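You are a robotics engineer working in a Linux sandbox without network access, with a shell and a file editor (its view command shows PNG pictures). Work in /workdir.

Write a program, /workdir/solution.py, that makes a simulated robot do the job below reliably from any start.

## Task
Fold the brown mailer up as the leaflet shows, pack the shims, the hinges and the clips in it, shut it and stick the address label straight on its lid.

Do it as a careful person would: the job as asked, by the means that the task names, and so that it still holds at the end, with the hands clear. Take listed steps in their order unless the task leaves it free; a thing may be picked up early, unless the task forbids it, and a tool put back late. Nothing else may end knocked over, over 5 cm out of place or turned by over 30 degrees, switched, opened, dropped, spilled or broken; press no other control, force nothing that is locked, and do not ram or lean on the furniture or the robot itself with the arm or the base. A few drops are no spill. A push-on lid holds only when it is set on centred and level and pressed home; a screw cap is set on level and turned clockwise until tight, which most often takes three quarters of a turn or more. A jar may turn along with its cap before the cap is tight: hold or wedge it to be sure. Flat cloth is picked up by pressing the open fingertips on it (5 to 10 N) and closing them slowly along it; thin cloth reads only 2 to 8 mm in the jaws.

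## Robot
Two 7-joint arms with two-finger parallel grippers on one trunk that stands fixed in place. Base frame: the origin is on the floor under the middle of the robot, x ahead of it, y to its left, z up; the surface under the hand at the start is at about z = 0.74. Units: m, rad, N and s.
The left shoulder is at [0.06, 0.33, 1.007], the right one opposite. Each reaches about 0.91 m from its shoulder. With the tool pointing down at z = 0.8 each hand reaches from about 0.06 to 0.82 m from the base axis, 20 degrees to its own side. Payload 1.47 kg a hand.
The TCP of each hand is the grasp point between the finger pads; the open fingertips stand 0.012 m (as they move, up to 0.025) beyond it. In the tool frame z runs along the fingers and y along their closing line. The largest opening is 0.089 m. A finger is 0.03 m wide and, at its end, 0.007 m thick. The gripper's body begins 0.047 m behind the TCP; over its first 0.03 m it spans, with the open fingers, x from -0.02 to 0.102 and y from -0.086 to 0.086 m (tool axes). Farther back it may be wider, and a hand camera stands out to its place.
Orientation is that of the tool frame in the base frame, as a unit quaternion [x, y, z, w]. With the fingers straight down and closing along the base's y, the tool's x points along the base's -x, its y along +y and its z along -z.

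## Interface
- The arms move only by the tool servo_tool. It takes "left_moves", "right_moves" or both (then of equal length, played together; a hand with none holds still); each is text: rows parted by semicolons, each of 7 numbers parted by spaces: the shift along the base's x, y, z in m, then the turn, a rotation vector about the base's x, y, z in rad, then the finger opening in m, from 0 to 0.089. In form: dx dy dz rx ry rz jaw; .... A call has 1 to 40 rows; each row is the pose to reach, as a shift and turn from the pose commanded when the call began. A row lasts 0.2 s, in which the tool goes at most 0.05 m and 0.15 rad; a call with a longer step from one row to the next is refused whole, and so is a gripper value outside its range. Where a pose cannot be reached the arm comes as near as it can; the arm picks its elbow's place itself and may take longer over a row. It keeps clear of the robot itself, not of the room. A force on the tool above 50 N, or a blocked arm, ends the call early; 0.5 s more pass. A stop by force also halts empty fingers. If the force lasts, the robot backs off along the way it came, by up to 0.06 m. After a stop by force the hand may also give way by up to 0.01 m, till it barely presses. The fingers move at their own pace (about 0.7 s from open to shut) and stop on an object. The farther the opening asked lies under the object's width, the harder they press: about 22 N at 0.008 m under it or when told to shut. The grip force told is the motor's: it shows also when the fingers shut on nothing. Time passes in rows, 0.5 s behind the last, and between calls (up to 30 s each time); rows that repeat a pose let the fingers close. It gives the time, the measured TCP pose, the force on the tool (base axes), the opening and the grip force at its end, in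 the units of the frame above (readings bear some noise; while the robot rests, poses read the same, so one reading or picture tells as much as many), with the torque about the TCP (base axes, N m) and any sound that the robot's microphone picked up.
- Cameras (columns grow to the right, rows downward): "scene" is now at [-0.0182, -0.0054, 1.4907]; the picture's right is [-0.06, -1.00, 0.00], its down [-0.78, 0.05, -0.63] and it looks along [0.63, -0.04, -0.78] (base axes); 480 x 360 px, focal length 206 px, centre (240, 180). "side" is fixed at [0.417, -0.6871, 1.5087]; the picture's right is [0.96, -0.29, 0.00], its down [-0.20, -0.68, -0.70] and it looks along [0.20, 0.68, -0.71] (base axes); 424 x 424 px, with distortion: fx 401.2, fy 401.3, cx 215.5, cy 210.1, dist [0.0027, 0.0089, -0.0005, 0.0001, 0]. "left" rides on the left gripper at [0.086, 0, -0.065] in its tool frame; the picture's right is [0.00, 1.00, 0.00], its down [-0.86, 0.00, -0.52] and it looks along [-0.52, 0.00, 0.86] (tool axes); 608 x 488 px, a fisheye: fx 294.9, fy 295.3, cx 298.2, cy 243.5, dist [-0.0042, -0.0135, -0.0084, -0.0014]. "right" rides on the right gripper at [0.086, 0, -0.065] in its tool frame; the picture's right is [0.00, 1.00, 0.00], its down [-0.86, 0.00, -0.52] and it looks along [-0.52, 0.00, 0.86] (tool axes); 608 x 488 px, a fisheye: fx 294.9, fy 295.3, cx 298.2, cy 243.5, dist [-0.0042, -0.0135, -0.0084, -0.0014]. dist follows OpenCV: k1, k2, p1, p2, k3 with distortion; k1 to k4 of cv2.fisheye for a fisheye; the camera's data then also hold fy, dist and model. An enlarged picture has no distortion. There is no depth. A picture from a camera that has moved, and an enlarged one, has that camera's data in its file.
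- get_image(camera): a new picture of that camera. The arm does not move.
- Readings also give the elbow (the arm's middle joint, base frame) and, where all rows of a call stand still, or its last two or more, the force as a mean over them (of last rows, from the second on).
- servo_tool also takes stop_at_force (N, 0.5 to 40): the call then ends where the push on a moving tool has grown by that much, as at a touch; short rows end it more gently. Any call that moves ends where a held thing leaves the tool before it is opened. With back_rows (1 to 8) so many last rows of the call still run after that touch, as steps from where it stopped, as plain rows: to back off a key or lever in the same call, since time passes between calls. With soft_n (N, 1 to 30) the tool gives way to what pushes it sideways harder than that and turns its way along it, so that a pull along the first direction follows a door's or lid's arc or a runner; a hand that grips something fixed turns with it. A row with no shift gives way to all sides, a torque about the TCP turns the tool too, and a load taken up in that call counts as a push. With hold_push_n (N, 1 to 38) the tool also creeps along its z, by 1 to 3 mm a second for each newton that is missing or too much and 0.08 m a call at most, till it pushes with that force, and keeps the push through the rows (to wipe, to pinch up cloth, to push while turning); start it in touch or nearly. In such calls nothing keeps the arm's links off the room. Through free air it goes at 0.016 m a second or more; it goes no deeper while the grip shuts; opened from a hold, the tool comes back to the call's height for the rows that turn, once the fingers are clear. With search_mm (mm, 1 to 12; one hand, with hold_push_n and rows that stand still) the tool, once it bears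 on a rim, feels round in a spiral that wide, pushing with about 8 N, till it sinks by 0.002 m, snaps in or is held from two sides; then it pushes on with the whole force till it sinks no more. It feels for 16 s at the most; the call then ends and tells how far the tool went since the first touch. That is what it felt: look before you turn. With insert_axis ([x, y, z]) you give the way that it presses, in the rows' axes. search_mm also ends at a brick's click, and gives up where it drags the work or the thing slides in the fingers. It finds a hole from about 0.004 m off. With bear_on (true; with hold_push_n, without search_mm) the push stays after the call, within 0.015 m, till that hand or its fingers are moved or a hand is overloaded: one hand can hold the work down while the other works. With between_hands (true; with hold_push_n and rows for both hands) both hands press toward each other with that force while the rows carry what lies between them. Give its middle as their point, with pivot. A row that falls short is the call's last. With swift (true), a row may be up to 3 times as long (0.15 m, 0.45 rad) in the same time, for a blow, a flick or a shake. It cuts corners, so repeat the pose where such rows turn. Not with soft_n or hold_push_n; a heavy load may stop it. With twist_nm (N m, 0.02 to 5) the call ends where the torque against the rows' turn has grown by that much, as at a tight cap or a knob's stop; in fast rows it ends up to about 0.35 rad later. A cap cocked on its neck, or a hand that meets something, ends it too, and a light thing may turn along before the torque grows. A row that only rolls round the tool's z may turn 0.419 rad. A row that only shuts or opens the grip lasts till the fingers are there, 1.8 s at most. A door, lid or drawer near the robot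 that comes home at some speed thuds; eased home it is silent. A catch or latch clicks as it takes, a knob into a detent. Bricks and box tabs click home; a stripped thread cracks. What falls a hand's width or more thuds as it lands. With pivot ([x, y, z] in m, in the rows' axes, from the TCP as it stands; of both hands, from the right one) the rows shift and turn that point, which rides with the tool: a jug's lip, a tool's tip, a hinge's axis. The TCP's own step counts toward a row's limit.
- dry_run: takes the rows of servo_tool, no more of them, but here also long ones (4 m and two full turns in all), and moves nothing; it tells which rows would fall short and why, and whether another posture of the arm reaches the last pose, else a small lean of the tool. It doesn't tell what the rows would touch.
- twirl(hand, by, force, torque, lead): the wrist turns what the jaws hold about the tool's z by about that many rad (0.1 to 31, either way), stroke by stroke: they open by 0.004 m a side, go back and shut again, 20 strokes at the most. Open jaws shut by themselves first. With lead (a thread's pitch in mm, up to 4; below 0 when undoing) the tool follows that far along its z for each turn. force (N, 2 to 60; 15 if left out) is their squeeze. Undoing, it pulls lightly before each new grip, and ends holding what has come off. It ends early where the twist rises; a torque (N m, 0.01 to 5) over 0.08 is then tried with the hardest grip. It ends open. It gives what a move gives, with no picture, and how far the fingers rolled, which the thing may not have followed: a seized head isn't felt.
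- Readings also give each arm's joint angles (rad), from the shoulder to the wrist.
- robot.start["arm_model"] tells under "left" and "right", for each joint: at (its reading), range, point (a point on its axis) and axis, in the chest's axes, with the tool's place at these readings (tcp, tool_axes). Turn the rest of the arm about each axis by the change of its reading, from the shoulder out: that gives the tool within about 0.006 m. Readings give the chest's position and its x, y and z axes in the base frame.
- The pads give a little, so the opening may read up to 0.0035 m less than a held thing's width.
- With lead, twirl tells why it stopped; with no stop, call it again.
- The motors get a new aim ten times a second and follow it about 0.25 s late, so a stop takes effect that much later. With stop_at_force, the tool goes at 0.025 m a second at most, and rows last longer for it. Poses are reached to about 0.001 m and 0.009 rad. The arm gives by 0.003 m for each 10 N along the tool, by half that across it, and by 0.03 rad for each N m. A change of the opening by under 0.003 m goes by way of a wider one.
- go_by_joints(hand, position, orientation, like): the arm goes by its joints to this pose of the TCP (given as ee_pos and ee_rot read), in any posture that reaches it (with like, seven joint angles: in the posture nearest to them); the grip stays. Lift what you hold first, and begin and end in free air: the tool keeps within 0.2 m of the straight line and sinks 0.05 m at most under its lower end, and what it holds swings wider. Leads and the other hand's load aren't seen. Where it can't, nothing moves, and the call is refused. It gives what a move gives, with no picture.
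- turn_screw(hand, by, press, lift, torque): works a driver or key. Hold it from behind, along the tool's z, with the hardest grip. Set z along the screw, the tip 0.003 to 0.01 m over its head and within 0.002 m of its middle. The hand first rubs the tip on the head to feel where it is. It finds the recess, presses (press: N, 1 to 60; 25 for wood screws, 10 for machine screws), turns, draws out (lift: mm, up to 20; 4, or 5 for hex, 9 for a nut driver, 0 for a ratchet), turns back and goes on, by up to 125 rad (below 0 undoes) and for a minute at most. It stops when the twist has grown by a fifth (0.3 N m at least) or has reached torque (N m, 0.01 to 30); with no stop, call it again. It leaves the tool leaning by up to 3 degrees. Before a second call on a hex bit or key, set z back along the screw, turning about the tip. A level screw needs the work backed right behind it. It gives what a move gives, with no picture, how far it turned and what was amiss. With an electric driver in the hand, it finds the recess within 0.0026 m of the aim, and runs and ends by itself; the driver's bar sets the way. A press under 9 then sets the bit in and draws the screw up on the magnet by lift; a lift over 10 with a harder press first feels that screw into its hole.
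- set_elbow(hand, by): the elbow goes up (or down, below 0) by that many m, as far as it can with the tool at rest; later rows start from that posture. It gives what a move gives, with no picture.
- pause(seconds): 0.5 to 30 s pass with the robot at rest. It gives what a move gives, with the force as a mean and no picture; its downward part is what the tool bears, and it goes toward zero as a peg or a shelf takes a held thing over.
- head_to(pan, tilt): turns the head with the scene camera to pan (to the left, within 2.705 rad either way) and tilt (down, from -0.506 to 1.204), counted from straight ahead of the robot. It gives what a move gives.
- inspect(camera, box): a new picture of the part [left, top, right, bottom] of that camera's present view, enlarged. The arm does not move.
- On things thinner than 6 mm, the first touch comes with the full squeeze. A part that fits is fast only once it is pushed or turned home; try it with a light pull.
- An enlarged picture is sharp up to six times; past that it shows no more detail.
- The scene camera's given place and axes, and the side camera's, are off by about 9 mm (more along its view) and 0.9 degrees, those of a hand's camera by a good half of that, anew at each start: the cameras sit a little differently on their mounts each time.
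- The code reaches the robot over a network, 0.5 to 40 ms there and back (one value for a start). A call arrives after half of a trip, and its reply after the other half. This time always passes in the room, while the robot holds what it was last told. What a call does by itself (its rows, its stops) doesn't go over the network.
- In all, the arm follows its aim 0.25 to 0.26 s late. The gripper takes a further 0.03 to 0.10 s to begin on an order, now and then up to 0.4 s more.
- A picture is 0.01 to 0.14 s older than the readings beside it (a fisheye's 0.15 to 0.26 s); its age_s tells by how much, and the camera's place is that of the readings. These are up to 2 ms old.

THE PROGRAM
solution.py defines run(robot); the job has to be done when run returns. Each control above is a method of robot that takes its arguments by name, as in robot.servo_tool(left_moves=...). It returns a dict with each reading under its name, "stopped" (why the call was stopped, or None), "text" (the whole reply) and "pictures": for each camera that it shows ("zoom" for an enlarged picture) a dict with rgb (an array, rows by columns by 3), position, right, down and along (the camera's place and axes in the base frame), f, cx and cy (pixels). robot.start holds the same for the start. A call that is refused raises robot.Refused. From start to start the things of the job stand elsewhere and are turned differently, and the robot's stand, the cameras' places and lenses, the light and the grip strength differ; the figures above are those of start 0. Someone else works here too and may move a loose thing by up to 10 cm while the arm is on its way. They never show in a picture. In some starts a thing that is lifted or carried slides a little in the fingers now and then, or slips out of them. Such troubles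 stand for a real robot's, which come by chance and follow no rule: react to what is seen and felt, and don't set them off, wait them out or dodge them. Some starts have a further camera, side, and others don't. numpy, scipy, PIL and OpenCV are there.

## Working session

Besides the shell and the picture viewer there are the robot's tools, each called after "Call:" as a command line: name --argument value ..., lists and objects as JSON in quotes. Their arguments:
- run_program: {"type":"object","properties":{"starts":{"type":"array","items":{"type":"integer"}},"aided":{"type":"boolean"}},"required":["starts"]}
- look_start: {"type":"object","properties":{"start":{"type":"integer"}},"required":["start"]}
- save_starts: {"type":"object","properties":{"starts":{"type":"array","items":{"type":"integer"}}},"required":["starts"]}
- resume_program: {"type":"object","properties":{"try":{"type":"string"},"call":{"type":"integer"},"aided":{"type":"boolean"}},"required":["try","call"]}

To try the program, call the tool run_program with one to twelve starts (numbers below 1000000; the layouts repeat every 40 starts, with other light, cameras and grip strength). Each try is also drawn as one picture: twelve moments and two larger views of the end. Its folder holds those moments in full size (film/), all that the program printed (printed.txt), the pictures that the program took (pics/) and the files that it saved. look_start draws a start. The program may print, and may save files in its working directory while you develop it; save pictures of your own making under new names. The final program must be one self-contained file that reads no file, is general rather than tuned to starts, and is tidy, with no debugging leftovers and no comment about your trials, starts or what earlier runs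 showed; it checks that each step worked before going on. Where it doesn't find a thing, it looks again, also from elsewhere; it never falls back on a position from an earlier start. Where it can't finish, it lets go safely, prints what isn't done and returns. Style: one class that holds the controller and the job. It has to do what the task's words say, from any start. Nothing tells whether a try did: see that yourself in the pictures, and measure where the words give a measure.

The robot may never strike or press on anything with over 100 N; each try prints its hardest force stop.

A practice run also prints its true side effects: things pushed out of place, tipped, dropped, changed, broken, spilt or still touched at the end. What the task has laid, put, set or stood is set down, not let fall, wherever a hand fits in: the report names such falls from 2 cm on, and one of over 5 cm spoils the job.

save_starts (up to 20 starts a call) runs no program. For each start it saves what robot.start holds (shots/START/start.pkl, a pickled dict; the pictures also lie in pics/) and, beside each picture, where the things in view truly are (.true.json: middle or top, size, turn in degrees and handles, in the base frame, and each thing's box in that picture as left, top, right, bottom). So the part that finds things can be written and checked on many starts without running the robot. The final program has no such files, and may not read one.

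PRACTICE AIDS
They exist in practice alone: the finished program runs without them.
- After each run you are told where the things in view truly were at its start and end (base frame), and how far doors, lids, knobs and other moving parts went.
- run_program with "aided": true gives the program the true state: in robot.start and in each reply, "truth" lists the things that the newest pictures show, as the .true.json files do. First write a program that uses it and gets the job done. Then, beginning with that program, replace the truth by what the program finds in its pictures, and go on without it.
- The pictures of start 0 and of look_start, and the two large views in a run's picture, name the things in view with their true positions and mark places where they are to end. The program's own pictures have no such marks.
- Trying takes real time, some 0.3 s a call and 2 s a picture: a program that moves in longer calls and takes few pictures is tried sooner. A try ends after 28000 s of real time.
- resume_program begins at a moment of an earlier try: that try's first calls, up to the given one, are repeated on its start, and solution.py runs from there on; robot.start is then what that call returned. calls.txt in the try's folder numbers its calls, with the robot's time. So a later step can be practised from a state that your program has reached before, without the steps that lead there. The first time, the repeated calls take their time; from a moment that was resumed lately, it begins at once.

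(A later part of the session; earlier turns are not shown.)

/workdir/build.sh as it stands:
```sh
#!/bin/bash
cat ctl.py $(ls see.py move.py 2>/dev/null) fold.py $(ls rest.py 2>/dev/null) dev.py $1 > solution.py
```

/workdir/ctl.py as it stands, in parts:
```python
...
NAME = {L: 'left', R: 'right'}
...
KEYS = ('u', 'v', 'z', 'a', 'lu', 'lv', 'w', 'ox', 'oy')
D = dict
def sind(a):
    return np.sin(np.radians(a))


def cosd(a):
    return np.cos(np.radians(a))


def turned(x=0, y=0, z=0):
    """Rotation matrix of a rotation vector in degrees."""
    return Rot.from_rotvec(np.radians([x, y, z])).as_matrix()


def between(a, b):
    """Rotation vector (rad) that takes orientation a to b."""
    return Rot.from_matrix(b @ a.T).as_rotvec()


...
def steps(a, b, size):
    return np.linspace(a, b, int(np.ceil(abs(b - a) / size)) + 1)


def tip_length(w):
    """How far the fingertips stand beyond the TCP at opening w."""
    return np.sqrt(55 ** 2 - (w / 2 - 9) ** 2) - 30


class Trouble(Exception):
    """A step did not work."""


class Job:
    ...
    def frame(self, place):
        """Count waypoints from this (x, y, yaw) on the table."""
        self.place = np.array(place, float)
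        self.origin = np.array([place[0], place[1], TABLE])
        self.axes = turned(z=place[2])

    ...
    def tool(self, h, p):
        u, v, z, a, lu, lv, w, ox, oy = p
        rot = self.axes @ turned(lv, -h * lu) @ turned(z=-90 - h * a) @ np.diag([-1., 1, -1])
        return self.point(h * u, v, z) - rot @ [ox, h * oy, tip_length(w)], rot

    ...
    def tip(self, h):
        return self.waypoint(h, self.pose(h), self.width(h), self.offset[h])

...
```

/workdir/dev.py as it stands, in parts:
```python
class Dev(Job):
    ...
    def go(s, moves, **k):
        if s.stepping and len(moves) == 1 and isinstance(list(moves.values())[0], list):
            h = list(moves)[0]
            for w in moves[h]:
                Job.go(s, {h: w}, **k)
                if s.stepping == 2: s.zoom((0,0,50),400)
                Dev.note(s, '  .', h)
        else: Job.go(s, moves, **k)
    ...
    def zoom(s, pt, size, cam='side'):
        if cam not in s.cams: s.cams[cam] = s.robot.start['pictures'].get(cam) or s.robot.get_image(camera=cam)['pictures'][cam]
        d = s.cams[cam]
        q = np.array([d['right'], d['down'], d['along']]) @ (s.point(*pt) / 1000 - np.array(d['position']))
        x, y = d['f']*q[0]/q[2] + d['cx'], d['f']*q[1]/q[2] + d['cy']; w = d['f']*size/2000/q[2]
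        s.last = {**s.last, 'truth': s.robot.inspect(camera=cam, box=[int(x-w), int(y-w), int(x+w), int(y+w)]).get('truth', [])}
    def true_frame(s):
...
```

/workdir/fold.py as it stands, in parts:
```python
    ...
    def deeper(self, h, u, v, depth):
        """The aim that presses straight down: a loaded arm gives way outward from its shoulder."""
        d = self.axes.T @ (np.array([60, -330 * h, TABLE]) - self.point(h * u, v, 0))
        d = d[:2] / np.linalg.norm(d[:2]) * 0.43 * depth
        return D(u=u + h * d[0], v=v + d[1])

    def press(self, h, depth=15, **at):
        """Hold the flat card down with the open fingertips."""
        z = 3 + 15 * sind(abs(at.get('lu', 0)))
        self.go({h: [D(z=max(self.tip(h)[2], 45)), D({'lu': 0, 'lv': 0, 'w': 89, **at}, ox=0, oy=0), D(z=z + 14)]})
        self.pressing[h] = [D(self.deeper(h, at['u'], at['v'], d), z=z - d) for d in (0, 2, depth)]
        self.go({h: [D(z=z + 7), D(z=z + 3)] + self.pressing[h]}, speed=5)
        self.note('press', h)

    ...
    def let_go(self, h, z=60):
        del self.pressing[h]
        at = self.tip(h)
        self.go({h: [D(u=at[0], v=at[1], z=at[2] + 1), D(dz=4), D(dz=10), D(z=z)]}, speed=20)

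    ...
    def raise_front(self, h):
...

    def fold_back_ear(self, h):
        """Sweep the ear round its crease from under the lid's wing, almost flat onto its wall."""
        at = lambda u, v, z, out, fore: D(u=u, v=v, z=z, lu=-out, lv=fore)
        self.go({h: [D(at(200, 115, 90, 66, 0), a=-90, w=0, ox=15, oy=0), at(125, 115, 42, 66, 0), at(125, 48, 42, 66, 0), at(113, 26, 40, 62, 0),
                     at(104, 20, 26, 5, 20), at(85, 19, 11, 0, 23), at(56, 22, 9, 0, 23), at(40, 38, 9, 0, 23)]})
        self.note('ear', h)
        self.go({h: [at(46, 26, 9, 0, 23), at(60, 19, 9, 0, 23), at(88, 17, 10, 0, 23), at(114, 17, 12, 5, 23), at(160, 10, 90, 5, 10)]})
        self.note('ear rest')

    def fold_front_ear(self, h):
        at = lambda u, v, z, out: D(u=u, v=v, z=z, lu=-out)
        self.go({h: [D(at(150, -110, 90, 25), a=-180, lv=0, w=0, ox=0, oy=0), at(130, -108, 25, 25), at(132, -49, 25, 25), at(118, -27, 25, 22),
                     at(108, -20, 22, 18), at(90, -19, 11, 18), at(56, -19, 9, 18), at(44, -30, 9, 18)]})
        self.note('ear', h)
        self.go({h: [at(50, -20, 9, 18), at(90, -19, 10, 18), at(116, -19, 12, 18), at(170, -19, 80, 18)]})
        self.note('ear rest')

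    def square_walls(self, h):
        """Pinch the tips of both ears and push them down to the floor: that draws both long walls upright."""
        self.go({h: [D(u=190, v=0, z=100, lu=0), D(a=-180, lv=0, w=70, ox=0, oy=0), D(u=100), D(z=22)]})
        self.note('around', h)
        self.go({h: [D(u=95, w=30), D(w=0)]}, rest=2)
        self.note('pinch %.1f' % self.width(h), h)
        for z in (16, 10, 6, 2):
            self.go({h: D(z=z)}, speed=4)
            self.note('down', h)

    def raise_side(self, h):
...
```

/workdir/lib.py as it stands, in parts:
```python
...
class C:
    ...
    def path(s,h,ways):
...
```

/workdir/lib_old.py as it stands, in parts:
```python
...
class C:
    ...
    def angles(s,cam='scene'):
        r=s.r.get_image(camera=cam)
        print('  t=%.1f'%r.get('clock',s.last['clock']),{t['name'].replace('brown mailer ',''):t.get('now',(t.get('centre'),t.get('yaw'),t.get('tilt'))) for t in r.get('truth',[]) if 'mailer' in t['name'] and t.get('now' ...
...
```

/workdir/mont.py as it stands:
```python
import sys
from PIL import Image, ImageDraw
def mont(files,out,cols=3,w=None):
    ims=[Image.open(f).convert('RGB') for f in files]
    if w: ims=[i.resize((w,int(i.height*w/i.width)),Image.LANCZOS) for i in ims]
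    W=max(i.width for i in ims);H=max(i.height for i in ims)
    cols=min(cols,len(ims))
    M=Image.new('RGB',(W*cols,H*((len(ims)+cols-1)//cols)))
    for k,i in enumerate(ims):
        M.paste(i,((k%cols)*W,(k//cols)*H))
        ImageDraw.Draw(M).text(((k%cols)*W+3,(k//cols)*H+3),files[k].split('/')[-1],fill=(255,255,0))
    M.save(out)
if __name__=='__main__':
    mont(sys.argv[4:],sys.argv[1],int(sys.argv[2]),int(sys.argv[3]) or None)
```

Call:
resume_program --try "037_start0" --call 49 --aided true

```text
start 0: the program ran to its end; ended at 102 s after 27 calls; force stops 0; side effects: parcel right inner is still touched; picture: runs/044_start0/film.png
truly, at the start (base frame, m): brown mailer middle [0.518, -0.03, 0.741], turned -86.0 degrees; shims middle [0.638, 0.327, 0.748], turned 102.0 degrees; brown mailer inside top [0.522, -0.029, 0.743], turned -86.0 degrees; hinges middle [0.754, 0.154, 0.748], turned -61.0 degrees; clips middle [0.505, 0.257, 0.748], turned -161.0 degrees; address label middle [0.646, -0.402, 0.815], turned -117.0 degrees; brown mailer left inner wall middle [0.501, 0.182, 0.741], turned to 0.0 degrees (shut 90.0, open 0.0); brown mailer left wall top middle [0.504, 0.144, 0.741], turned to 0.0 degrees (shut 90.0, open 0.0); brown mailer left outer wall middle [0.507, 0.104, 0.741], turned to -0.0 degrees (shut 90.0, open 0.0); brown mailer left front ear middle [0.419, 0.083, 0.741], turned to -0.0 degrees (shut 90.0, open 0.0); brown mailer right front ear middle [0.437, -0.156, 0.741], turned to -0.0 degrees (shut 90.0, open 0.0); brown mailer left back ear middle [0.598, 0.096, 0.741], turned to 0.0 degrees (shut 90.0, open 0.0); brown mailer right outer wall middle [0.528, -0.164, 0.741], turned to -0.0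 degrees (shut 90.0, open 0.0); brown mailer right wall top middle [0.531, -0.203, 0.741], turned to 0.0 degrees (shut 90.0, open 0.0); brown mailer front wall middle [0.427, -0.037, 0.741], turned to 0.0 degrees (shut 90.0, open 0.0); brown mailer right inner wall middle [0.534, -0.242, 0.741], turned to 0.0 degrees (shut 90.0, open 0.0)
truly, at the end (base frame, m): brown mailer middle [0.491, 0.028, 0.742], turned -90.0 degrees; shims middle [0.619, 0.471, 0.748], turned 180.0 degrees; brown mailer inside top [0.495, 0.028, 0.743], turned -90.0 degrees; hinges middle [0.638, 0.371, 0.748], turned 0.0 degrees; clips middle [0.47, 0.47, 0.748], turned -178.0 degrees; address label middle [0.646, -0.402, 0.815], turned -117.0 degrees; brown mailer right inner wall middle [0.493, -0.184, 0.741], turned to 0.7 degrees (shut 90.0, open 0.0); brown mailer right wall top middle [0.493, -0.145, 0.741], turned to -0.6 degrees (shut 90.0, open 0.0); brown mailer right outer wall middle [0.493, -0.106, 0.742], turned to -0.0 degrees (shut 90.0, open 0.0); brown mailer left lid wing middle [0.593, 0.143, 0.858], turned to -1.1 degrees (shut 90.0, open 0.0); brown mailer right back ear middle [0.566, -0.09, 0.772], turned to -12.0 degrees (shut 90.0, open 0.0); brown mailer left back ear middle [0.536, 0.125, 0.783], turned to 86.1 degrees (shut 90.0, open 0.0); brown mailer left wall top middle [0.49, 0.202, 0.742], turned to 0.7 degrees (shut 90.0, open 0.0); brown mailer left inner wall middle [0.49, 0.241, 0.743], turned to 0.7 degrees (shut 90.0, open 0.0); brown mailer left outer wall middle [0.49, 0.163, 0.742], turned to 0.0 degrees (shut 90.0, open 0.0); brown mailer right front ear middle [0.404, -0.092, 0.753], turned to 1.4 degrees (shut 90.0, open 0.0)
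truly, parts that move: brown mailer left inner wall turns from 90 (shut) to 0 (open) degrees: 0 at the start, -0.1 to 0.8 on the way, 0.7 at the end; brown mailer left wall top turns from 90 (shut) to 0 (open) degrees: 0 at the start, 0 to 1.7 on the way, 0.7 at the end; brown mailer left outer wall turns from 90 (shut) to 0 (open) degrees: -0 at the start, -2.6 to 0.1 on the way, 0 at the end; brown mailer left front ear turns from 90 (shut) to 0 (open) degrees: -0 at the start, -0 to -0 on the way, 0 at the end; brown mailer right front ear turns from 90 (shut) to 0 (open) degrees: -0 at the start, -0 to 1.4 on the way, 1.4 at the end; brown mailer left back ear turns from 90 (shut) to 0 (open) degrees: 0 at the start, -12 to 168.7 on the way, 86.1 at the end; brown mailer right outer wall turns from 90 (shut) to 0 (open) degrees: -0 at the start, -0 to 1.6 on the way, -0 at the end; brown mailer right wall top turns from 90 (shut) to 0 (open) degrees: 0 at the start, -0.6 to 0 on the way, -0.6 at the end
  . t90 l 200.0 115.9 90.0 -90 -66 0 F[0, 0, 0] J[1.5, 1.8, -2.5] b(-0,0 y0 t0) RBE=-12 LBE=-12
  . t91 l 125.5 115.3 41.7 -90 -66 0 F[0, 0, -1] J[1.6, 1.7, -2.5] b(-0,0 y0 t0) LBE=-12 RBE=-12
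  . t92 l 124.4 47.9 42.8 -90 -66 -0 F[0, 1, 0] J[1.6, 1.6, -2.7] b(-0,-2 y0 t0) LBE=25 RBE=-12
  . t92 l 116.5 29.1 40.7 -89 -62 0 F[4, 4, 1] J[1.6, 1.5, -2.7] b(-0,-5 y1 t1) LBE=46 Lou=-3 RBE=-12
  . t95 l 104.5 20.1 24.9 -89 -5 20 F[1, -1, 0] J[1.2, 0.3, -2.1] b(-0,-5 y1 t2) LBE=77 RBE=-12
  . t95 l 85.4 20.0 10.2 -89 0 23 F[2, 0, 0] J[1.2, 0.3, -1.9] b(1,-4 y1 t0) LBE=112 RBE=-12 B=80
  . t96 l 55.4 22.0 7.8 -89 0 23 F[1, -1, 0] J[1.2, 0.3, -1.8] b(1,-4 y1 t0) LBE=149 B=78 RBE=-12
  . t97 l 40.0 37.4 8.6 -89 0 23 F[0, 0, 1] J[1.2, 0.3, -1.8] b(1,-4 y1 t0) LBE=169 B=72 RBE=-12
ear t97 l 40.0 37.4 8.6 -89 0 23 F[0, 0, 1] J[1.2, 0.3, -1.8] b(1,-4 y1 t0) LBE=169 B=72 RBE=-12
  . t98 l 45.3 26.8 9.8 -89 -1 23 F[0, 0, 0] J[1.2, 0.3, -1.8] b(1,-4 y1 t0) LBE=155 B=72 RBE=-12
  . t98 l 60.5 19.2 8.6 -90 -0 23 F[0, -1, 1] J[1.2, 0.3, -1.9] b(1,-4 y0 t0) LBE=138 B=69 RBE=-12
  . t99 l 87.7 16.9 10.8 -90 0 23 F[0, 0, -1] J[1.2, 0.2, -2.0] b(1,-4 y0 t0) LBE=104 RBE=-12 B=68
  . t100 l 115.3 17.0 11.7 -90 -5 23 F[0, -1, 0] J[1.4, 0.2, -2.3] b(1,-4 y0 t0) LBE=86 RBE=-12
  . t102 l 158.8 9.8 90.2 -89 -5 10 F[0, 0, 0] J[0.7, 0.6, -1.8] b(1,-4 y0 t0) RBE=-12 LBE=86
ear rest t102  b(1,-4 y0 t0) RBE=-12 LBE=86
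```

```bash
cd /workdir && ls runs/044_start0/pics/*zoom.png | head -5 | tail -4 | xargs python3 mont.py tmp/m.png 4 400
```

```text
(no output)
```

View /workdir/tmp/m.png

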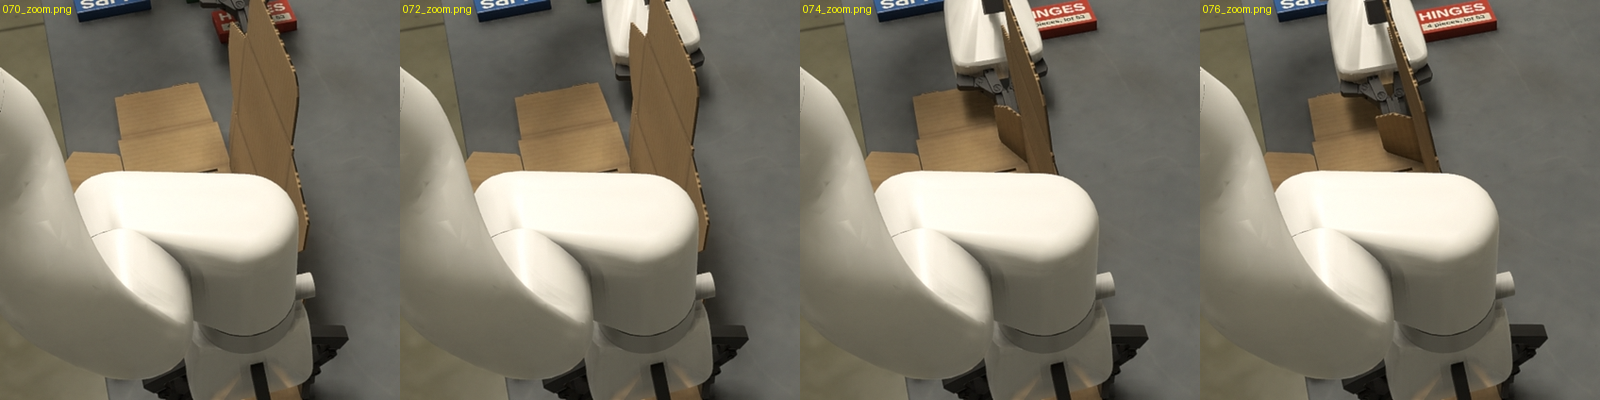

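```bash
cd /workdir
python3 - <<'EOF'
s=open('fold.py').read()
a=s.index("    def fold_back_ear("); b=s.index("    def square_walls(")
s=s[:a]+'''    def fold_back_ear(self, h):
        """Sweep the ear round its crease from under the lid's wing, almost flat onto its wall."""
        at = lambda u, v, z, out, fore: D(u=u, v=v, z=z, lu=-out, lv=fore)
        self.go({h: [D(at(210, 110, 60, 63, -20), a=-90, w=0, ox=-15, oy=0), at(135, 105, 11, 63, -20), at(135, 58, 11, 63, -20),
                     at(130, 42, 12, 63, -20), at(120, 29, 15, 63, -18), at(110, 22, 19, 60, -10), at(118, 20, 14, 0, 20),
                     at(86, 22, 9, 0, 23), at(70, 38, 9, 0, 23)]})
        self.note('ear', h)
        self.go({h: [at(76, 26, 9, 0, 23), at(90, 19, 9, 0, 23), at(118, 17, 10, 0, 23), at(144, 17, 12, 5, 23), at(200, 10, 90, 5, 10)]})
        self.note('ear rest')

    def stand_back_wall(self, h):
        """Push the lid's wing forward and ease it back: the wall then rests as upright as it can."""
        self.go({h: [D(u=215, v=60, z=120, a=-90, lu=-66, lv=0, w=0, ox=0, oy=0), D(u=195, v=160), D(u=132), D(v=100, z=130), D(v=58, z=135)]})
        self.note('stood', h)
        self.go({h: D(v=98, z=133)}, speed=8)
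        self.go({h: [D(u=200, v=105)]})
        self.note('stood rest')

    def fold_front_ear(self, h):
        at = lambda u, v, z, fore=0: D(u=u, v=v, z=z, lu=-18, lv=fore)
        self.go({h: [D(at(190, -110, 90), a=-180, w=0, ox=0, oy=0), at(135, -108, 12, 15), at(135, -68, 12, 15), at(130, -46, 12, 15),
                     at(118, -29, 13, 12), at(106, -20, 13), at(90, -19, 11), at(56, -19, 9), at(44, -30, 9)]})
        self.note('ear', h)
        self.go({h: [at(50, -20, 9), at(90, -19, 10), at(116, -19, 12), at(170, -19, 80)]})
        self.note('ear rest')

'''+s[b:]
open('fold.py','w').write(s)
EOF
cat > e2.py <<'EOF'
def run(robot):
    s=Dev(robot); s.true_frame(); s.pressing[R]=[D(s.deeper(R,203,0,d),z=5.6-d) for d in (0,2,15)]
    n=s.note
    def note(t,h=None):
        if t not in ('touch','hard','press','yaw'): s.zoom((0,0,50),400)
        n(t,h)
    s.note=note
    s.fold_back_ear(L); s.raise_front(L); s.note('front'); s.fold_front_ear(L)
    s.let_go(R,100); s.note('free'); s.true_frame()
    s.go({L:[D(u=220,v=0,z=100,lu=0,lv=0),D(a=-90)]})
    s.press(L,u=203,v=0,a=-90,lu=-10)
    s.go({R:[D(u=270,v=0,z=110),D(a=-90,lu=-20)]})
    s.fold_back_ear(R); s.stand_back_wall(R); s.go({R:D(u=210,v=0,z=110,lu=-30)}); s.fold_front_ear(R)
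EOF
./build.sh e2.py
```

```text
(no output)
```

Call:
resume_program --try "037_start0" --call 49 --aided true

```text
start 0: the program crashed; ended at 93 s after 1 calls; force stops 1, the hardest at 50 N; side effects: parcel lid is still touched; parcel right dust is still touched; parcel right inner is still touched; parcel left dust is still touched; picture: runs/045_start0/film.png
truly, at the start (base frame, m): brown mailer middle [0.518, -0.03, 0.741], turned -86.0 degrees; shims middle [0.638, 0.327, 0.748], turned 102.0 degrees; brown mailer inside top [0.522, -0.029, 0.743], turned -86.0 degrees; hinges middle [0.754, 0.154, 0.748], turned -61.0 degrees; clips middle [0.505, 0.257, 0.748], turned -161.0 degrees; address label middle [0.646, -0.402, 0.815], turned -117.0 degrees; brown mailer left inner wall middle [0.501, 0.182, 0.741], turned to 0.0 degrees (shut 90.0, open 0.0); brown mailer left wall top middle [0.504, 0.144, 0.741], turned to 0.0 degrees (shut 90.0, open 0.0); brown mailer left outer wall middle [0.507, 0.104, 0.741], turned to -0.0 degrees (shut 90.0, open 0.0); brown mailer left front ear middle [0.419, 0.083, 0.741], turned to -0.0 degrees (shut 90.0, open 0.0); brown mailer right front ear middle [0.437, -0.156, 0.741], turned to -0.0 degrees (shut 90.0, open 0.0); brown mailer left back ear middle [0.598, 0.096, 0.741], turned to 0.0 degrees (shut 90.0, open 0.0); brown mailer right outer wall middle [0.528, -0.164, 0.741], turned to -0.0 degrees (shut 90.0, open 0.0); brown mailer right wall top middle [0.531, -0.203, 0.741], turned to 0.0 degrees (shut 90.0, open 0.0); brown mailer front wall middle [0.427, -0.037, 0.741], turned to 0.0 degrees (shut 90.0, open 0.0); brown mailer right inner wall middle [0.534, -0.242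, 0.741], turned to 0.0 degrees (shut 90.0, open 0.0)
truly, at the end (base frame, m): brown mailer middle [0.486, -0.004, 0.746], turned -89.0 degrees; shims middle [0.619, 0.471, 0.748], turned 180.0 degrees; brown mailer inside top [0.49, -0.004, 0.747], turned -89.0 degrees; hinges middle [0.638, 0.371, 0.748], turned 0.0 degrees; clips middle [0.47, 0.47, 0.748], turned -178.0 degrees; address label middle [0.646, -0.402, 0.815], turned -117.0 degrees; brown mailer right wall top middle [0.489, -0.178, 0.742], turned to 0.1 degrees (shut 90.0, open 0.0); brown mailer right inner wall middle [0.489, -0.217, 0.741], turned to 0.2 degrees (shut 90.0, open 0.0); brown mailer left back ear middle [0.518, 0.11, 0.78], turned to 34.2 degrees (shut 90.0, open 0.0); brown mailer right outer wall middle [0.488, -0.139, 0.742], turned to 1.9 degrees (shut 90.0, open 0.0); brown mailer left wall top middle [0.484, 0.169, 0.742], turned to 3.3 degrees (shut 90.0, open 0.0); brown mailer left outer wall middle [0.484, 0.13, 0.746], turned to -8.2 degrees (shut 90.0, open 0.0); brown mailer left inner wall middle [0.483, 0.208, 0.741], turned to 2.7 degrees (shut 90.0, open 0.0); brown mailer right back ear middle [0.54, -0.124, 0.776], turned to -11.7 degrees (shut 90.0, open 0.0); brown mailer left lid wing middle [0.489, 0.105, 0.861], turned to 0.7 degrees (shut 90.0, open 0.0); brown mailer right front ear middle [0.399, -0.125, 0.75], turned to 1.3 degrees (shut 90.0, open 0.0)
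truly, parts that move: brown mailer left inner wall turns from 90 (shut) to 0 (open) degrees: 0 at the start, 0 to 2.7 on the way, 2.7 at the end; brown mailer left wall top turns from 90 (shut) to 0 (open) degrees: 0 at the start, 0 to 3.3 on the way, 3.3 at the end; brown mailer left outer wall turns from 90 (shut) to 0 (open) degrees: -0 at the start, -8.2 to -0 on the way, -8.2 at the end; brown mailer left front ear turns from 90 (shut) to 0 (open) degrees: -0 at the start, -0 to -0 on the way, -0 at the end; brown mailer right front ear turns from 90 (shut) to 0 (open) degrees: -0 at the start, -0 to 1.3 on the way, 1.3 at the end; brown mailer left back ear turns from 90 (shut) to 0 (open) degrees: 0 at the start, -12 to 34.2 on the way, 34.2 at the end; brown mailer right outer wall turns from 90 (shut) to 0 (open) degrees: -0 at the start, -0 to 1.9 on the way, 1.9 at the end; brown mailer right wall top turns from 90 (shut) to 0 (open) degrees: 0 at the start, -0.6 to 0.1 on the way, 0.1 at the end
   ! [] stopped in row 21 (left hand): the force on the tool passed its limit  []
Traceback (most recent call last):
  File "solution.py", line 410, in run
    s.fold_back_ear(L); s.raise_front(L); s.note('front'); s.fold_front_ear(L)
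    ~~~~~~~~~~~~~~~^^^
  File "solution.py", line 295, in fold_back_ear
    self.go({h: [D(at(210, 110, 60, 63, -20), a=-90, w=0, ox=-15, oy=0), at(135, 105, 11, 63, -20), at(135, 58, 11, 63, -20),
    ~~~~~~~^^^^^^^^^^^^^^^^^^^^^^^^^^^^^^^^^^^^^^^^^^^^^^^^^^^^^^^^^^^^^^^^^^^^^^^^^^^^^^^^^^^^^^^^^^^^^^^^^^^^^^^^^^^^^^^^^^
  File "solution.py", line 368, in go
    else: Job.go(s, moves, **k)
          ~~~~~~^^^^^^^^^^^^^^^
  File "solution.py", line 134, in go
    return self.play({h: r + r[-1:] * rest for h, r in rows.items()}, **options)
           ~~~~~~~~~^^^^^^^^^^^^^^^^^^^^^^^^^^^^^^^^^^^^^^^^^^^^^^^^^^^^^^^^^^^^
  File "solution.py", line 168, in play
    raise Trouble('a move was cut short: ' + (why or short[0]))
<run_path>.Trouble: a move was cut short: stopped in row 21 (left hand): the force on the tool passed its limit at 50 N (the readings are from after the stop); the commanded pose is now the measured one
```

```bash
cd /workdir && cat > card.py <<'EOF'


def card():
    """The mailer's panels: name -> (parent, point on the hinge, hinge axis, outline), as they lie flat."""
    def both(half):
        return half + [(-u, v) for u, v in half[::-1]]
    parts = {'base': (None, None, None, both([(98.3, -55.5), (98.3, 55.5)])),
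             'front': ('base', (0, -55.5), (-1, 0), both([(94.8, -127.3), (94.8, -55.5)])),
             'back': ('base', (0, 55.5), (1, 0), both([(94.8, 55.5), (94.8, 127.7)])),
             'lid': ('back', (0, 127.7), (1, 0), both([(87, 127.7), (87, 235.2)])),
             'tuck': ('lid', (0, 235.2), (1, 0), both([(82.5, 235.2), (82.5, 279), (79.5, 290), (71.5, 298), (60.5, 300.8)]))}
    ear = [(94.8, 58.2), (141.5, 58.2), (145, 62), (145, 110), (121, 124), (94.8, 125.3)]
    wing = [(87, 130), (97, 131), (107, 134.5), (117, 141), (128, 151), (138, 162), (149.5, 176), (149.5, 206.5), (87, 228.5)]
    strip = lambda a, b, v: [(a, -v), (b, -v), (b, v), (a, v)]
    for h, side in NAME.items():
        for name, parent, u, outline in (
                (' front ear', 'front', 94.8, [(u, -v) for u, v in ear]), (' back ear', 'back', 94.8, ear), (' wing', 'lid', 87, wing),
                (' outer', 'base', 98.3, strip(98.3, 170.2, 56.6)), (' top', side + ' outer', 170.2, strip(170.2, 177.1, 54)),
                (' inner', side + ' top', 177.1, strip(177.1, 245.5, 53))):
            parts[side + name] = (parent, (h * u, 0), (0, -h), [(h * u, v) for u, v in outline])
    return parts


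CARD = card()


def folded(angles):
    """Rotation and shift that take each flat panel (its mid-plane at z = 0) to its place at these crease angles."""
    out = {}
    for name, (parent, at, axis, _) in CARD.items():
        if parent is None:
            out[name] = np.eye(3), np.array([0, 0, 1.5])
            continue
        rot, at = turned(*np.multiply(axis, angles.get(name, 0))), np.array([*at, 0])
        out[name] = out[parent][0] @ rot, out[parent][1] + out[parent][0] @ (at - rot @ at)
    return out
EOF
cat > coll.py <<'EOF'
"""offline clearance check: run Job methods on a kinematic fake robot"""
import os
src=''.join(open(f).read() for f in ('ctl.py','card.py') if os.path.exists(f))
a=src.index('\n\ndef card()'); k=src.index('\n\nclass Trouble')
src=src[:k]+src[a:]+src[k:a]+''.join(open(f).read() for f in ('fold.py','rest.py') if os.path.exists(f))
exec(src)
def box(x,y,z,s=4):
    g=np.stack(np.meshgrid(steps(*x,s),steps(*y,s),steps(*z,s),indexing='ij'),-1); m=np.ones(g.shape[:3],bool); m[1:-1,1:-1,1:-1]=False
    return g[m]
def seg(a,b,hx,ht):
    a,b=np.array(a,float),np.array(b,float); d=b-a; n=np.linalg.norm(d); d/=n; p=box((-hx,hx),(-ht,ht),(0,n))
    return np.c_[p[:,0],a[0]+p[:,2]*d[0]-p[:,1]*d[1],a[1]+p[:,2]*d[1]+p[:,1]*d[0]]
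def grip(w):
    t=tip_length(w); y=w/2; G={}
    for s,n in ((1,'+'),(-1,'-')):
        f=np.vstack([box((-15,15),(y,y+7),(t-45,t),2.5),box((-15,15),(y+7,y+13),(t-45,t-17),3)])
        l=np.vstack([seg((y+14,t-45),(y+34,t-64),8,8),seg((y+35,t-66),(38,-80),6,7),seg((y+12,t-45),(20,-50),12,5)])
        G['finger'+n]=f*[1,s,1]; G['link'+n]=l*[1,s,1]
    G['body']=np.vstack([box((-24,24),(-50,50),(-80,-47)),box((-33,33),(-50,50),(-140,-80))])
    G['bbox']=box((-56,-26),(-17,17),(-114,-77))
    c=box((-13,13),(-15,15),(-26,0),3)@turned(y=-31).T+[86,0,-65]
    G['camera']=c
    G['stalk']=np.array([[x,yy,-85-(86-x)*0.75+dz] for x in range(30,95,4) for yy in (-5,5) for dz in (-3,3)],float)
    G['wrist']=np.array([[48*cosd(a),48*sind(a),-z] for a in range(0,360,8) for z in range(140,260,8)])
    return G
def dist(P,poly):
    poly=np.array(poly,float); e=np.roll(poly,-1,0)-poly; q=P[:,None,:2]-poly
    t=np.clip((q*e).sum(-1)/(e*e).sum(-1),0,1); d=np.linalg.norm(q-t[...,None]*e,axis=-1).min(1)
    inside=((poly[:,1]>P[:,None,1])!=(poly[:,1]+e[:,1]>P[:,None,1]))&(P[:,None,0]<poly[:,0]+e[:,0]*(P[:,None,1]-poly[:,1])/(e[:,1]+1e-12))
    d[inside.sum(1)%2==1]=0
    return np.hypot(d,np.maximum(abs(P[:,2])-1.5,0))
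class Fake(Job):
    states=[{}]; margin=6; skip=(); extra={}
    def __init__(s,**tips):
        s.frame((495,30,-90)); s.offset={h:(0,0) for h in NAME}; s.pressing={}; s.jaw={}; s.cmd={}
        for h in NAME: s.set(h,u=300,z=300)
    def set(s,h,**k):
        p=np.array([k.get(x,0) for x in KEYS],float); s.cmd[h]=s.tool(h,p); s.jaw[h]=p[6]; s.offset[h]=tuple(p[7:])
    def pose(s,h): return s.cmd[h]
    def width(s,h): return s.jaw[h]
    def force(s,h): return np.zeros(3)
    def note(s,*a): pass
    def peel(s,h,edge,out,a,w,length,bias):
        s.set(h,u=edge[0],v=-29,z=11,a=a,lv=-9,w=w,ox=15,oy=-w/2-3.3); return np.array([0,-9.])
    def cloud(s,h,p,r,w): return {k:(g@r.T+p-s.origin)@s.axes for k,g in grip(w).items()}
    def play(s,rows,**o):
        from scipy.spatial import cKDTree
        hits={}
        for i in range(len(list(rows.values())[0])):
            for h,r in rows.items():
                p0,r0=s.cmd[h]; p1,r1,w=r[i]; w0=s.jaw[h]
                for t in (1/3,2/3,1):
                    G=s.cloud(h,p0+(p1-p0)*t,turned(*np.degrees(between(r0,r1))*t)@r0,w0+(w-w0)*t); s.cmd[h]=(p1,r1); s.jaw[h]=w
                    O=cKDTree(np.vstack(list(s.cloud(-h,*s.cmd[-h],s.jaw[-h]).values())))
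                    for k,g in G.items():
                        found={'table':g[:,2].min(),'hand':O.query(g[::3],distance_upper_bound=40)[0].min()-15}
                        for j,st in enumerate(s.states):
                            for n,(rot,sh) in folded(st).items():
                                if any(x in n for x in s.skip) and 'finger' in k: continue
                                P=(g-sh)@rot; P=P[abs(P[:,2])<s.margin+2]
                                if len(P): found[n+'#%d'%j]=dist(P,CARD[n][3]).min()
                        for n,d in found.items():
                            if d<s.margin: hits.setdefault((NAME[h][0],k,n),[]).append((d,np.round(s.tip(h)[:6]).astype(int).tolist()))
        for key,v in hits.items(): print('  ',*key,'%.0f'%min(v)[0],'from',v[0][1],'to',v[-1][1][:3])
    def step(s,name,*a,states=None,skip=()):
        if states is not None: s.states=states
        s.skip=skip; print(name); getattr(s,name)(*a)
def st(B=0,F=0,lid=0,tuck=0,wings=0,LB=0,LF=0,RB=0,RF=0,Ls=(0,0,0),Rs=(0,0,0)):
    d={'back':B,'front':F,'lid':lid,'tuck':tuck,'left wing':wings,'right wing':wings,'left back ear':LB,'left front ear':LF,'right back ear':RB,'right front ear':RF}
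    for n,x in (('left',Ls),('right',Rs)): d.update({n+' outer':x[0],n+' top':x[1],n+' inner':x[2]})
    return d
EOF
cat > tmp/c1.py <<'EOF'
exec(open('coll.py').read())
s=Fake(); s.set(R,u=203,z=5,a=90,lu=-10,w=89); s.set(L,u=200,v=120,z=195,a=-90,lu=-50)
s.step('fold_back_ear',L,states=[st(B=70,F=19,LB=120),st(B=82,F=19,LB=120),st(B=97,F=19,LB=120)],skip=['ear'])
EOF
python3 tmp/c1.py | grep -v "ear#"
```

```text
fold_back_ear
   l camera left wing#0 0 from [135, 58, 11, -90, -63, -20] to [130, 42, 12]
   l camera left wing#1 0 from [130, 42, 12, -90, -63, -20] to [115, 26, 17]
   l camera left wing#2 0 from [115, 26, 17, -90, -62, -14] to [114, 21, 17]
   l stalk left wing#2 0 from [112, 22, 18, -90, -47, -3] to [113, 21, 17]
   l body left wing#1 0 from [112, 22, 18, -90, -47, -3] to [114, 21, 16]
   l body left wing#2 0 from [112, 22, 18, -90, -47, -3] to [70, 38, 9]
   l camera lid#2 0 from [113, 21, 17, -90, -40, 0] to [114, 21, 17]
   l camera tuck#2 2 from [113, 21, 17, -90, -40, 0] to [114, 21, 17]
   l link- left wing#2 0 from [114, 21, 17, -90, -33, 3] to [118, 20, 14]
   l body lid#2 0 from [117, 20, 15, -90, -7, 17] to [70, 38, 9]
   l finger+ base#0 3 from [86, 22, 9, -90, 0, 23] to [70, 38, 9]
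   l finger+ left outer#0 5 from [86, 22, 9, -90, 0, 23] to [86, 22, 9]
   l finger+ base#1 3 from [86, 22, 9, -90, 0, 23] to [70, 38, 9]
   l finger+ left outer#1 5 from [86, 22, 9, -90, 0, 23] to [86, 22, 9]
   l finger+ base#2 3 from [86, 22, 9, -90, 0, 23] to [70, 38, 9]
   l finger+ left outer#2 5 from [86, 22, 9, -90, 0, 23] to [86, 22, 9]
   l link- back#2 0 from [70, 38, 9, -90, 0, 23] to [70, 38, 9]
   l link- lid#2 0 from [70, 38, 9, -90, 0, 23] to [70, 38, 9]
   l finger+ base#0 3 from [76, 26, 9, -90, 0, 23] to [144, 17, 12]
   l finger+ base#1 3 from [76, 26, 9, -90, 0, 23] to [144, 17, 12]
   l finger+ base#2 3 from [76, 26, 9, -90, 0, 23] to [144, 17, 12]
   l link- back#2 1 from [76, 26, 9, -90, 0, 23] to [76, 26, 9]
   l link- lid#2 0 from [76, 26, 9, -90, 0, 23] to [76, 26, 9]
   l body lid#2 0 from [76, 26, 9, -90, 0, 23] to [90, 19, 9]
   l body left wing#2 0 from [76, 26, 9, -90, 0, 23] to [181, 12, 64]
   l finger+ left outer#0 4 from [118, 17, 10, -90, 0, 23] to [144, 17, 12]
   l finger+ left outer#1 4 from [118, 17, 10, -90, 0, 23] to [144, 17, 12]
   l finger+ left outer#2 4 from [118, 17, 10, -90, 0, 23] to [144, 17, 12]
```

```bash
cd /workdir && python3 - <<'EOF'
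s=open('fold.py').read()
a=s.index("    def fold_back_ear("); b=s.index("    def stand_back_wall(")
s=s[:a]+'''    def fold_back_ear(self, h):
        """Sweep the ear round its crease from under the lid's wing, almost flat onto its wall."""
        at = lambda u, v, z, out=0, fore=23, a=-90: D(u=u, v=v, z=z, lu=-out, lv=fore, a=a)
        self.go({h: [D(at(215, 95, 70, 55, -10, -165), w=0, ox=15, oy=0), at(135, 92, 13, 55, -10, -165), at(135, 54, 13, 55, -10, -165),
                     at(129, 38, 14, 55, -8, -165), at(120, 27, 16, 55, -4, -165), at(111, 21, 19, 52, 5, -160),
                     at(105, 20, 18, 30, 20, -125), at(98, 20, 14), at(56, 22, 10), at(40, 38, 10)]})
        self.note('ear', h)
        self.go({h: [at(46, 26, 10), at(60, 19, 10), at(88, 17, 11), at(114, 17, 12, 5), at(170, 10, 90, 5, 10)]})
        self.note('ear rest')

'''+s[b:]
open('fold.py','w').write(s)
s=open('coll.py').read()
s=s.replace("found[n+'#%d'%j]=dist(P,CARD[n][3]).min()","found[n+'#%d'%j]=dist(P,CARD[n][3]).min()+(3.5 if 'finger' in k else 0)")
s=s.replace("if any(x in n for x in s.skip) and 'finger' in k: continue","if any(x in n for x in s.skip) and 'finger' in k or any('!'+x in s.skip for x in (n,)): continue")
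s=s.replace("found={'table':g[:,2].min(),","found={'table':g[:,2].min()+(6.5 if 'finger' in k else 0),")
s=s.replace("""        for key,v in hits.items(): print('  ',*key,'%.0f'%min(v)[0],'from',v[0][1],'to',v[-1][1][:3])""",
"""        m={}
        for (a,k,n),v in hits.items(): m.setdefault((a,k,n.split('#')[0]),[]).append((n.split('#')[-1],v))
        for key,x in m.items(): print('  ',*key,' '.join('#%s:%.0f'%(j,min(v)[0]) for j,v in x),x[0][1][0][1],'..',x[0][1][-1][1][:3])""")
open('coll.py','w').write(s)
EOF
cat > tmp/c1.py <<'EOF'
exec(open('coll.py').read())
s=Fake(); s.set(R,u=203,z=5,a=90,lu=-10,w=89); s.set(L,u=200,v=120,z=195,a=-90,lu=-50)
s.step('fold_back_ear',L,states=[st(B=b,F=19,LB=120) for b in (60,70,82,95)],skip=['!left back ear'])
s.step('raise_front',L,states=[st(B=b,F=19,LB=86) for b in (65,85)],skip=['!front','!left front ear','!right front ear'])
s.step('fold_front_ear',L,states=[st(B=b,F=f,LB=86) for b,f in ((65,70),(85,92))],skip=['!left front ear'])
s.set(L,u=203,z=5,a=-90,lu=-10,w=89); s.set(R,u=220,v=0,z=100,a=-90)
s.step('fold_back_ear',R,states=[st(B=b,F=f,LB=86,LF=86,RF=-10) for b,f in ((60,70),(82,82),(95,80))],skip=['!right back ear'])
s.step('stand_back_wall',R,states=[st(B=b,F=f,LB=86,LF=86,RB=86,RF=-10) for b,f in ((55,70),(70,82),(92,80))],skip=['wing'])
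s.go({R:D(u=210,v=0,z=110,lu=-30)})
s.step('fold_front_ear',R,states=[st(B=b,F=f,LB=86,LF=86,RB=86) for b,f in ((70,70),(85,92))],skip=['!right front ear'])
EOF
python3 tmp/c1.py
```

```text
fold_back_ear
   l finger+ table #table:4 [135, 92, 13, -165, -55, -10] .. [129, 38, 14]
   l body table #table:2 [135, 92, 13, -165, -55, -10] .. [120, 27, 16]
   l finger+ left outer #0:4 #1:4 #2:4 #3:4 [129, 38, 14, -165, -55, -8] .. [116, 24, 17]
   l body left inner #0:5 #1:5 #2:5 #3:5 [129, 38, 14, -165, -55, -8] .. [120, 27, 16]
   l body left wing #3:0 [110, 21, 19, -153, -48, 8] .. [40, 38, 10]
   l body lid #3:0 [56, 22, 10, -90, 0, 23] .. [40, 38, 10]
   l link- back #3:0 [40, 38, 10, -90, 0, 23] .. [40, 38, 10]
   l link- lid #3:0 [40, 38, 10, -90, 0, 23] .. [40, 38, 10]
   l link- back #3:3 [46, 26, 10, -90, 0, 23] .. [46, 26, 10]
   l link- lid #3:0 [46, 26, 10, -90, 0, 23] .. [46, 26, 10]
   l body lid #3:0 [46, 26, 10, -90, 0, 23] .. [60, 19, 10]
   l body left wing #3:0 [46, 26, 10, -90, 0, 23] .. [170, 10, 90]
raise_front
fold_front_ear
   l link- front #1:6 [118, -29, 13, -180, -18, 12] .. [118, -29, 13]
   l body front #1:0 [44, -30, 9, -180, -18, 0] .. [44, -30, 9]
   l body front #1:1 [50, -20, 9, -180, -18, 0] .. [50, -20, 9]
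fold_back_ear
   r finger- table #table:4 [135, 92, 13, -165, -55, -10] .. [129, 38, 14]
   r body table #table:2 [135, 92, 13, -165, -55, -10] .. [120, 27, 16]
   r finger- right outer #0:4 #1:4 #2:4 [129, 38, 14, -165, -55, -8] .. [116, 24, 17]
   r body right inner #0:5 #1:5 #2:5 [129, 38, 14, -165, -55, -8] .. [120, 27, 16]
   r body right wing #2:0 [110, 21, 19, -153, -48, 8] .. [40, 38, 10]
   r body front #1:4 [98, 20, 14, -90, 0, 23] .. [56, 22, 10]
   r body right front ear #1:5 [98, 20, 14, -90, 0, 23] .. [56, 22, 10]
   r body lid #2:0 [56, 22, 10, -90, 0, 23] .. [40, 38, 10]
   r link+ back #2:0 [40, 38, 10, -90, 0, 23] .. [40, 38, 10]
   r link+ lid #2:0 [40, 38, 10, -90, 0, 23] .. [40, 38, 10]
   r link+ back #2:3 [46, 26, 10, -90, 0, 23] .. [46, 26, 10]
   r link+ lid #2:0 [46, 26, 10, -90, 0, 23] .. [46, 26, 10]
   r body lid #2:0 [46, 26, 10, -90, 0, 23] .. [60, 19, 10]
   r body right wing #2:0 [46, 26, 10, -90, 0, 23] .. [170, 10, 90]
   r body front #1:1 #2:3 [60, 19, 10, -90, 0, 23] .. [114, 17, 12]
   r body right front ear #1:1 #2:4 [60, 19, 10, -90, 0, 23] .. [114, 17, 12]
stand_back_wall
fold_front_ear
   r link+ front #1:6 [118, -29, 13, -180, -18, 12] .. [118, -29, 13]
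   r body front #1:0 [44, -30, 9, -180, -18, 0] .. [44, -30, 9]
   r body front #1:1 [50, -20, 9, -180, -18, 0] .. [50, -20, 9]
```

```bash
cd /workdir && python3 - <<'EOF'
s=open('fold.py').read()
a=s.index("    def fold_back_ear("); b=s.index("    def stand_back_wall(")
s=s[:a]+'''    def fold_back_ear(self, h):
        """Sweep the ear round its crease from under the lid's wing, almost flat onto its wall."""
        at = lambda u, v, z, out=0, fore=16, a=-90: D(u=u, v=v, z=z, lu=-out, lv=fore, a=a)
        self.go({h: [D(at(215, 95, 70, 50, -10, -170), w=0, ox=15, oy=0), at(135, 92, 14, 50, -10, -170), at(135, 54, 14, 50, -10, -170),
                     at(129, 38, 15, 50, -8, -170), at(120, 27, 17, 50, -4, -170), at(111, 21, 19, 48, 5, -165),
                     at(105, 20, 18, 28, 18, -125), at(98, 20, 14), at(56, 22, 10), at(40, 38, 10, 0, 23)]})
        self.note('ear', h)
        self.go({h: [at(46, 26, 10, 0, 18), at(60, 20, 10), at(88, 18, 11), at(114, 18, 12, 5), at(170, 10, 90, 5, 10)]})
        self.note('ear rest')

'''+s[b:]
s=s.replace("at(56, -19, 9), at(44, -30, 9)]})","at(56, -19, 10), at(44, -30, 10, -5)]})")
open('fold.py','w').write(s)
EOF
sed -i 's/(60,70,82,95)/(60,70,82,90)/; s/(95,80)/(90,80)/; s/(85,92)/(85,88)/' tmp/c1.py; python3 tmp/c1.py; ./build.sh e2.py
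```

```text
fold_back_ear
   l finger+ left outer #0:5 #1:5 #2:5 #3:5 [129, 38, 15, -170, -50, -8] .. [120, 27, 17]
   l body left wing #3:2 [111, 21, 19, -165, -48, 5] .. [40, 38, 10]
   l body lid #3:0 [98, 20, 14, -90, 0, 16] .. [40, 38, 10]
   l link- lid #3:2 [40, 38, 10, -90, 0, 23] .. [40, 38, 10]
   l link- back #3:4 [40, 38, 10, -90, 0, 23] .. [40, 38, 10]
   l link- lid #3:4 [46, 26, 10, -90, 0, 18] .. [46, 26, 10]
   l body lid #3:0 [46, 26, 10, -90, 0, 18] .. [60, 20, 10]
   l body left wing #3:3 [46, 26, 10, -90, 0, 18] .. [60, 20, 10]
raise_front
fold_front_ear
fold_back_ear
   r finger- right outer #0:5 #1:5 #2:5 [129, 38, 15, -170, -50, -8] .. [120, 27, 17]
   r body right wing #2:2 [111, 21, 19, -165, -48, 5] .. [40, 38, 10]
   r body lid #2:0 [98, 20, 14, -90, 0, 16] .. [40, 38, 10]
   r link+ lid #2:2 [40, 38, 10, -90, 0, 23] .. [40, 38, 10]
   r link+ back #2:4 [40, 38, 10, -90, 0, 23] .. [40, 38, 10]
   r link+ lid #2:4 [46, 26, 10, -90, 0, 18] .. [46, 26, 10]
   r body lid #2:0 [46, 26, 10, -90, 0, 18] .. [60, 20, 10]
   r body right wing #2:3 [46, 26, 10, -90, 0, 18] .. [60, 20, 10]
stand_back_wall
fold_front_ear
```

Call:
resume_program --try "037_start0" --call 49 --aided true

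```text
start 0: the program ran to its end; ended at 163 s after 37 calls; force stops 0; side effects: parcel left inner is still touched; picture: runs/046_start0/film.png
truly, at the start (base frame, m): brown mailer middle [0.518, -0.03, 0.741], turned -86.0 degrees; shims middle [0.638, 0.327, 0.748], turned 102.0 degrees; brown mailer inside top [0.522, -0.029, 0.743], turned -86.0 degrees; hinges middle [0.754, 0.154, 0.748], turned -61.0 degrees; clips middle [0.505, 0.257, 0.748], turned -161.0 degrees; address label middle [0.646, -0.402, 0.815], turned -117.0 degrees; brown mailer left inner wall middle [0.501, 0.182, 0.741], turned to 0.0 degrees (shut 90.0, open 0.0); brown mailer left wall top middle [0.504, 0.144, 0.741], turned to 0.0 degrees (shut 90.0, open 0.0); brown mailer left outer wall middle [0.507, 0.104, 0.741], turned to -0.0 degrees (shut 90.0, open 0.0); brown mailer left front ear middle [0.419, 0.083, 0.741], turned to -0.0 degrees (shut 90.0, open 0.0); brown mailer right front ear middle [0.437, -0.156, 0.741], turned to -0.0 degrees (shut 90.0, open 0.0); brown mailer left back ear middle [0.598, 0.096, 0.741], turned to 0.0 degrees (shut 90.0, open 0.0); brown mailer right outer wall middle [0.528, -0.164, 0.741], turned to -0.0 degrees (shut 90.0, open 0.0); brown mailer right wall top middle [0.531, -0.203, 0.741], turned to 0.0 degrees (shut 90.0, open 0.0); brown mailer front wall middle [0.427, -0.037, 0.741], turned to 0.0 degrees (shut 90.0, open 0.0); brown mailer right inner wall middle [0.534, -0.242, 0.741], turned to 0.0 degrees (shut 90.0, open 0.0)
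truly, at the end (base frame, m): brown mailer middle [0.493, 0.027, 0.742], turned -91.0 degrees; shims middle [0.619, 0.471, 0.748], turned 180.0 degrees; brown mailer inside top [0.497, 0.027, 0.743], turned -91.0 degrees; hinges middle [0.638, 0.371, 0.748], turned 0.0 degrees; clips middle [0.47, 0.47, 0.748], turned -178.0 degrees; address label middle [0.646, -0.402, 0.815], turned -117.0 degrees; brown mailer left inner wall middle [0.498, 0.24, 0.741], turned to 0.6 degrees (shut 90.0, open 0.0); brown mailer left wall top middle [0.497, 0.201, 0.741], turned to -0.6 degrees (shut 90.0, open 0.0); brown mailer left outer wall middle [0.496, 0.162, 0.742], turned to -0.0 degrees (shut 90.0, open 0.0); brown mailer right wall top middle [0.489, -0.147, 0.742], turned to -0.2 degrees (shut 90.0, open 0.0); brown mailer right front ear middle [0.451, -0.067, 0.781], turned to 89.0 degrees (shut 90.0, open 0.0); brown mailer right inner wall middle [0.488, -0.185, 0.742], turned to 0.2 degrees (shut 90.0, open 0.0); brown mailer right outer wall middle [0.49, -0.107, 0.742], turned to 0.0 degrees (shut 90.0, open 0.0); brown mailer right lid wing middle [0.564, -0.088, 0.866], turned to 1.5 degrees (shut 90.0, open 0.0); brown mailer left back ear middle [0.532, 0.124, 0.78], turned to 84.6 degrees (shut 90.0, open 0.0); brown mailer right back ear middle [0.527, -0.072, 0.78], turned to 82.7 degrees (shut 90.0, open 0.0)
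truly, parts that move: brown mailer left inner wall turns from 90 (shut) to 0 (open) degrees: 0 at the start, -0.1 to 0.6 on the way, 0.6 at the end; brown mailer left wall top turns from 90 (shut) to 0 (open) degrees: 0 at the start, -0.6 to 0.1 on the way, -0.6 at the end; brown mailer left outer wall turns from 90 (shut) to 0 (open) degrees: -0 at the start, -0 to -0 on the way, -0 at the end; brown mailer left front ear turns from 90 (shut) to 0 (open) degrees: -0 at the start, -11.8 to 168.5 on the way, 89 at the end; brown mailer right front ear turns from 90 (shut) to 0 (open) degrees: -0 at the start, -27.8 to 168.2 on the way, 89 at the end; brown mailer left back ear turns from 90 (shut) to 0 (open) degrees: 0 at the start, -12 to 167.8 on the way, 84.6 at the end; brown mailer right outer wall turns from 90 (shut) to 0 (open) degrees: -0 at the start, -0 to -0 on the way, 0 at the end; brown mailer right wall top turns from 90 (shut) to 0 (open) degrees: 0 at the start, -0.7 to 0 on the way, -0.2 at the end
ear t96 l 38.8 39.8 10.4 -90 0 23 F[-1, -1, 0] J[-0.4, 0.1, -0.6] b(-0,-1 y0 t0) LBE=168 B=73 RBE=-12
ear rest t98  b(-0,-1 y0 t0) RBE=-12 LBE=85
hard t107 l -67.4 -5.9 35.2 -180 -1 1 F[6, -9, 32] J[-0.3, 0.7, -2.2] b(1,3 y-1 t0) RFE=-13 F=145 RBE=-12 B=66 LBE=85
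hard t108 l -67.5 -4.5 33.5 -180 -1 2 F[2, -6, 32] J[-0.3, 0.7, -2.2] b(1,3 y-1 t0) RFE=-21 F=148 RBE=-12 B=66 LBE=85
hard t108 l -67.5 -3.1 31.2 -180 -1 2 F[1, -2, 30] J[-0.3, 0.7, -2.2] b(1,3 y-1 t0) RFE=-28 F=150 RBE=-12 B=66 LBE=85
front t113  b(1,3 y-1 t0) RBE=-12 RFE=-12 F=82 LFE=-12 B=66
ear t118 l 43.7 -29.0 10.4 -180 -18 -5 F[0, 1, 0] J[-0.3, 0.5, -2.6] b(1,2 y-1 t0) LFE=168 F=77 LBE=85 RBE=-12 B=66 RFE=-12
ear rest t120  b(1,1 y-1 t0) LFE=89 RBE=-12 RFE=-12 LBE=85
free t122  b(2,-3 y-2 t0) LFE=89 LBE=85 RBE=-12 RFE=-12
press t130 l 203.2 0.4 4.7 -90 -9 0 F[-1, -2, 30] J[-0.4, 0.5, -1.2] b(0,0 y-0 t0) LFE=89 LBE=85 RBE=-12 RFE=-12
ear t143 r 39.5 38.3 10.3 -90 0 23 F[0, -1, 0] J[0.0, 0.2, -0.8] b(0,-1 y-0 t0) RBE=164 B=70 F=77 RFE=-12 LFE=89 LBE=85
ear rest t146  b(0,0 y-0 t0) LFE=89 RBE=83 LBE=85 RFE=-12
stood t150 r 132.2 58.2 134.2 -90 -66 0 F[0, 1, -1] J[1.4, 1.3, -2.4] b(0,0 y-0 t0) Rliwi=5 LBE=85 LFE=89 RBE=83
stood rest t152  b(0,0 y-0 t0) LBE=85 LFE=89 RBE=83
ear t160 r 45.2 -29.4 10.8 -180 -18 -5 F[0, 2, 0] J[-0.2, 0.5, -2.5] b(0,1 y1 t0) RFE=168 F=77 RBE=83 B=81 LBE=85 LFE=89
ear rest t163  b(0,1 y1 t0) RFE=89 LBE=85 RBE=83
```

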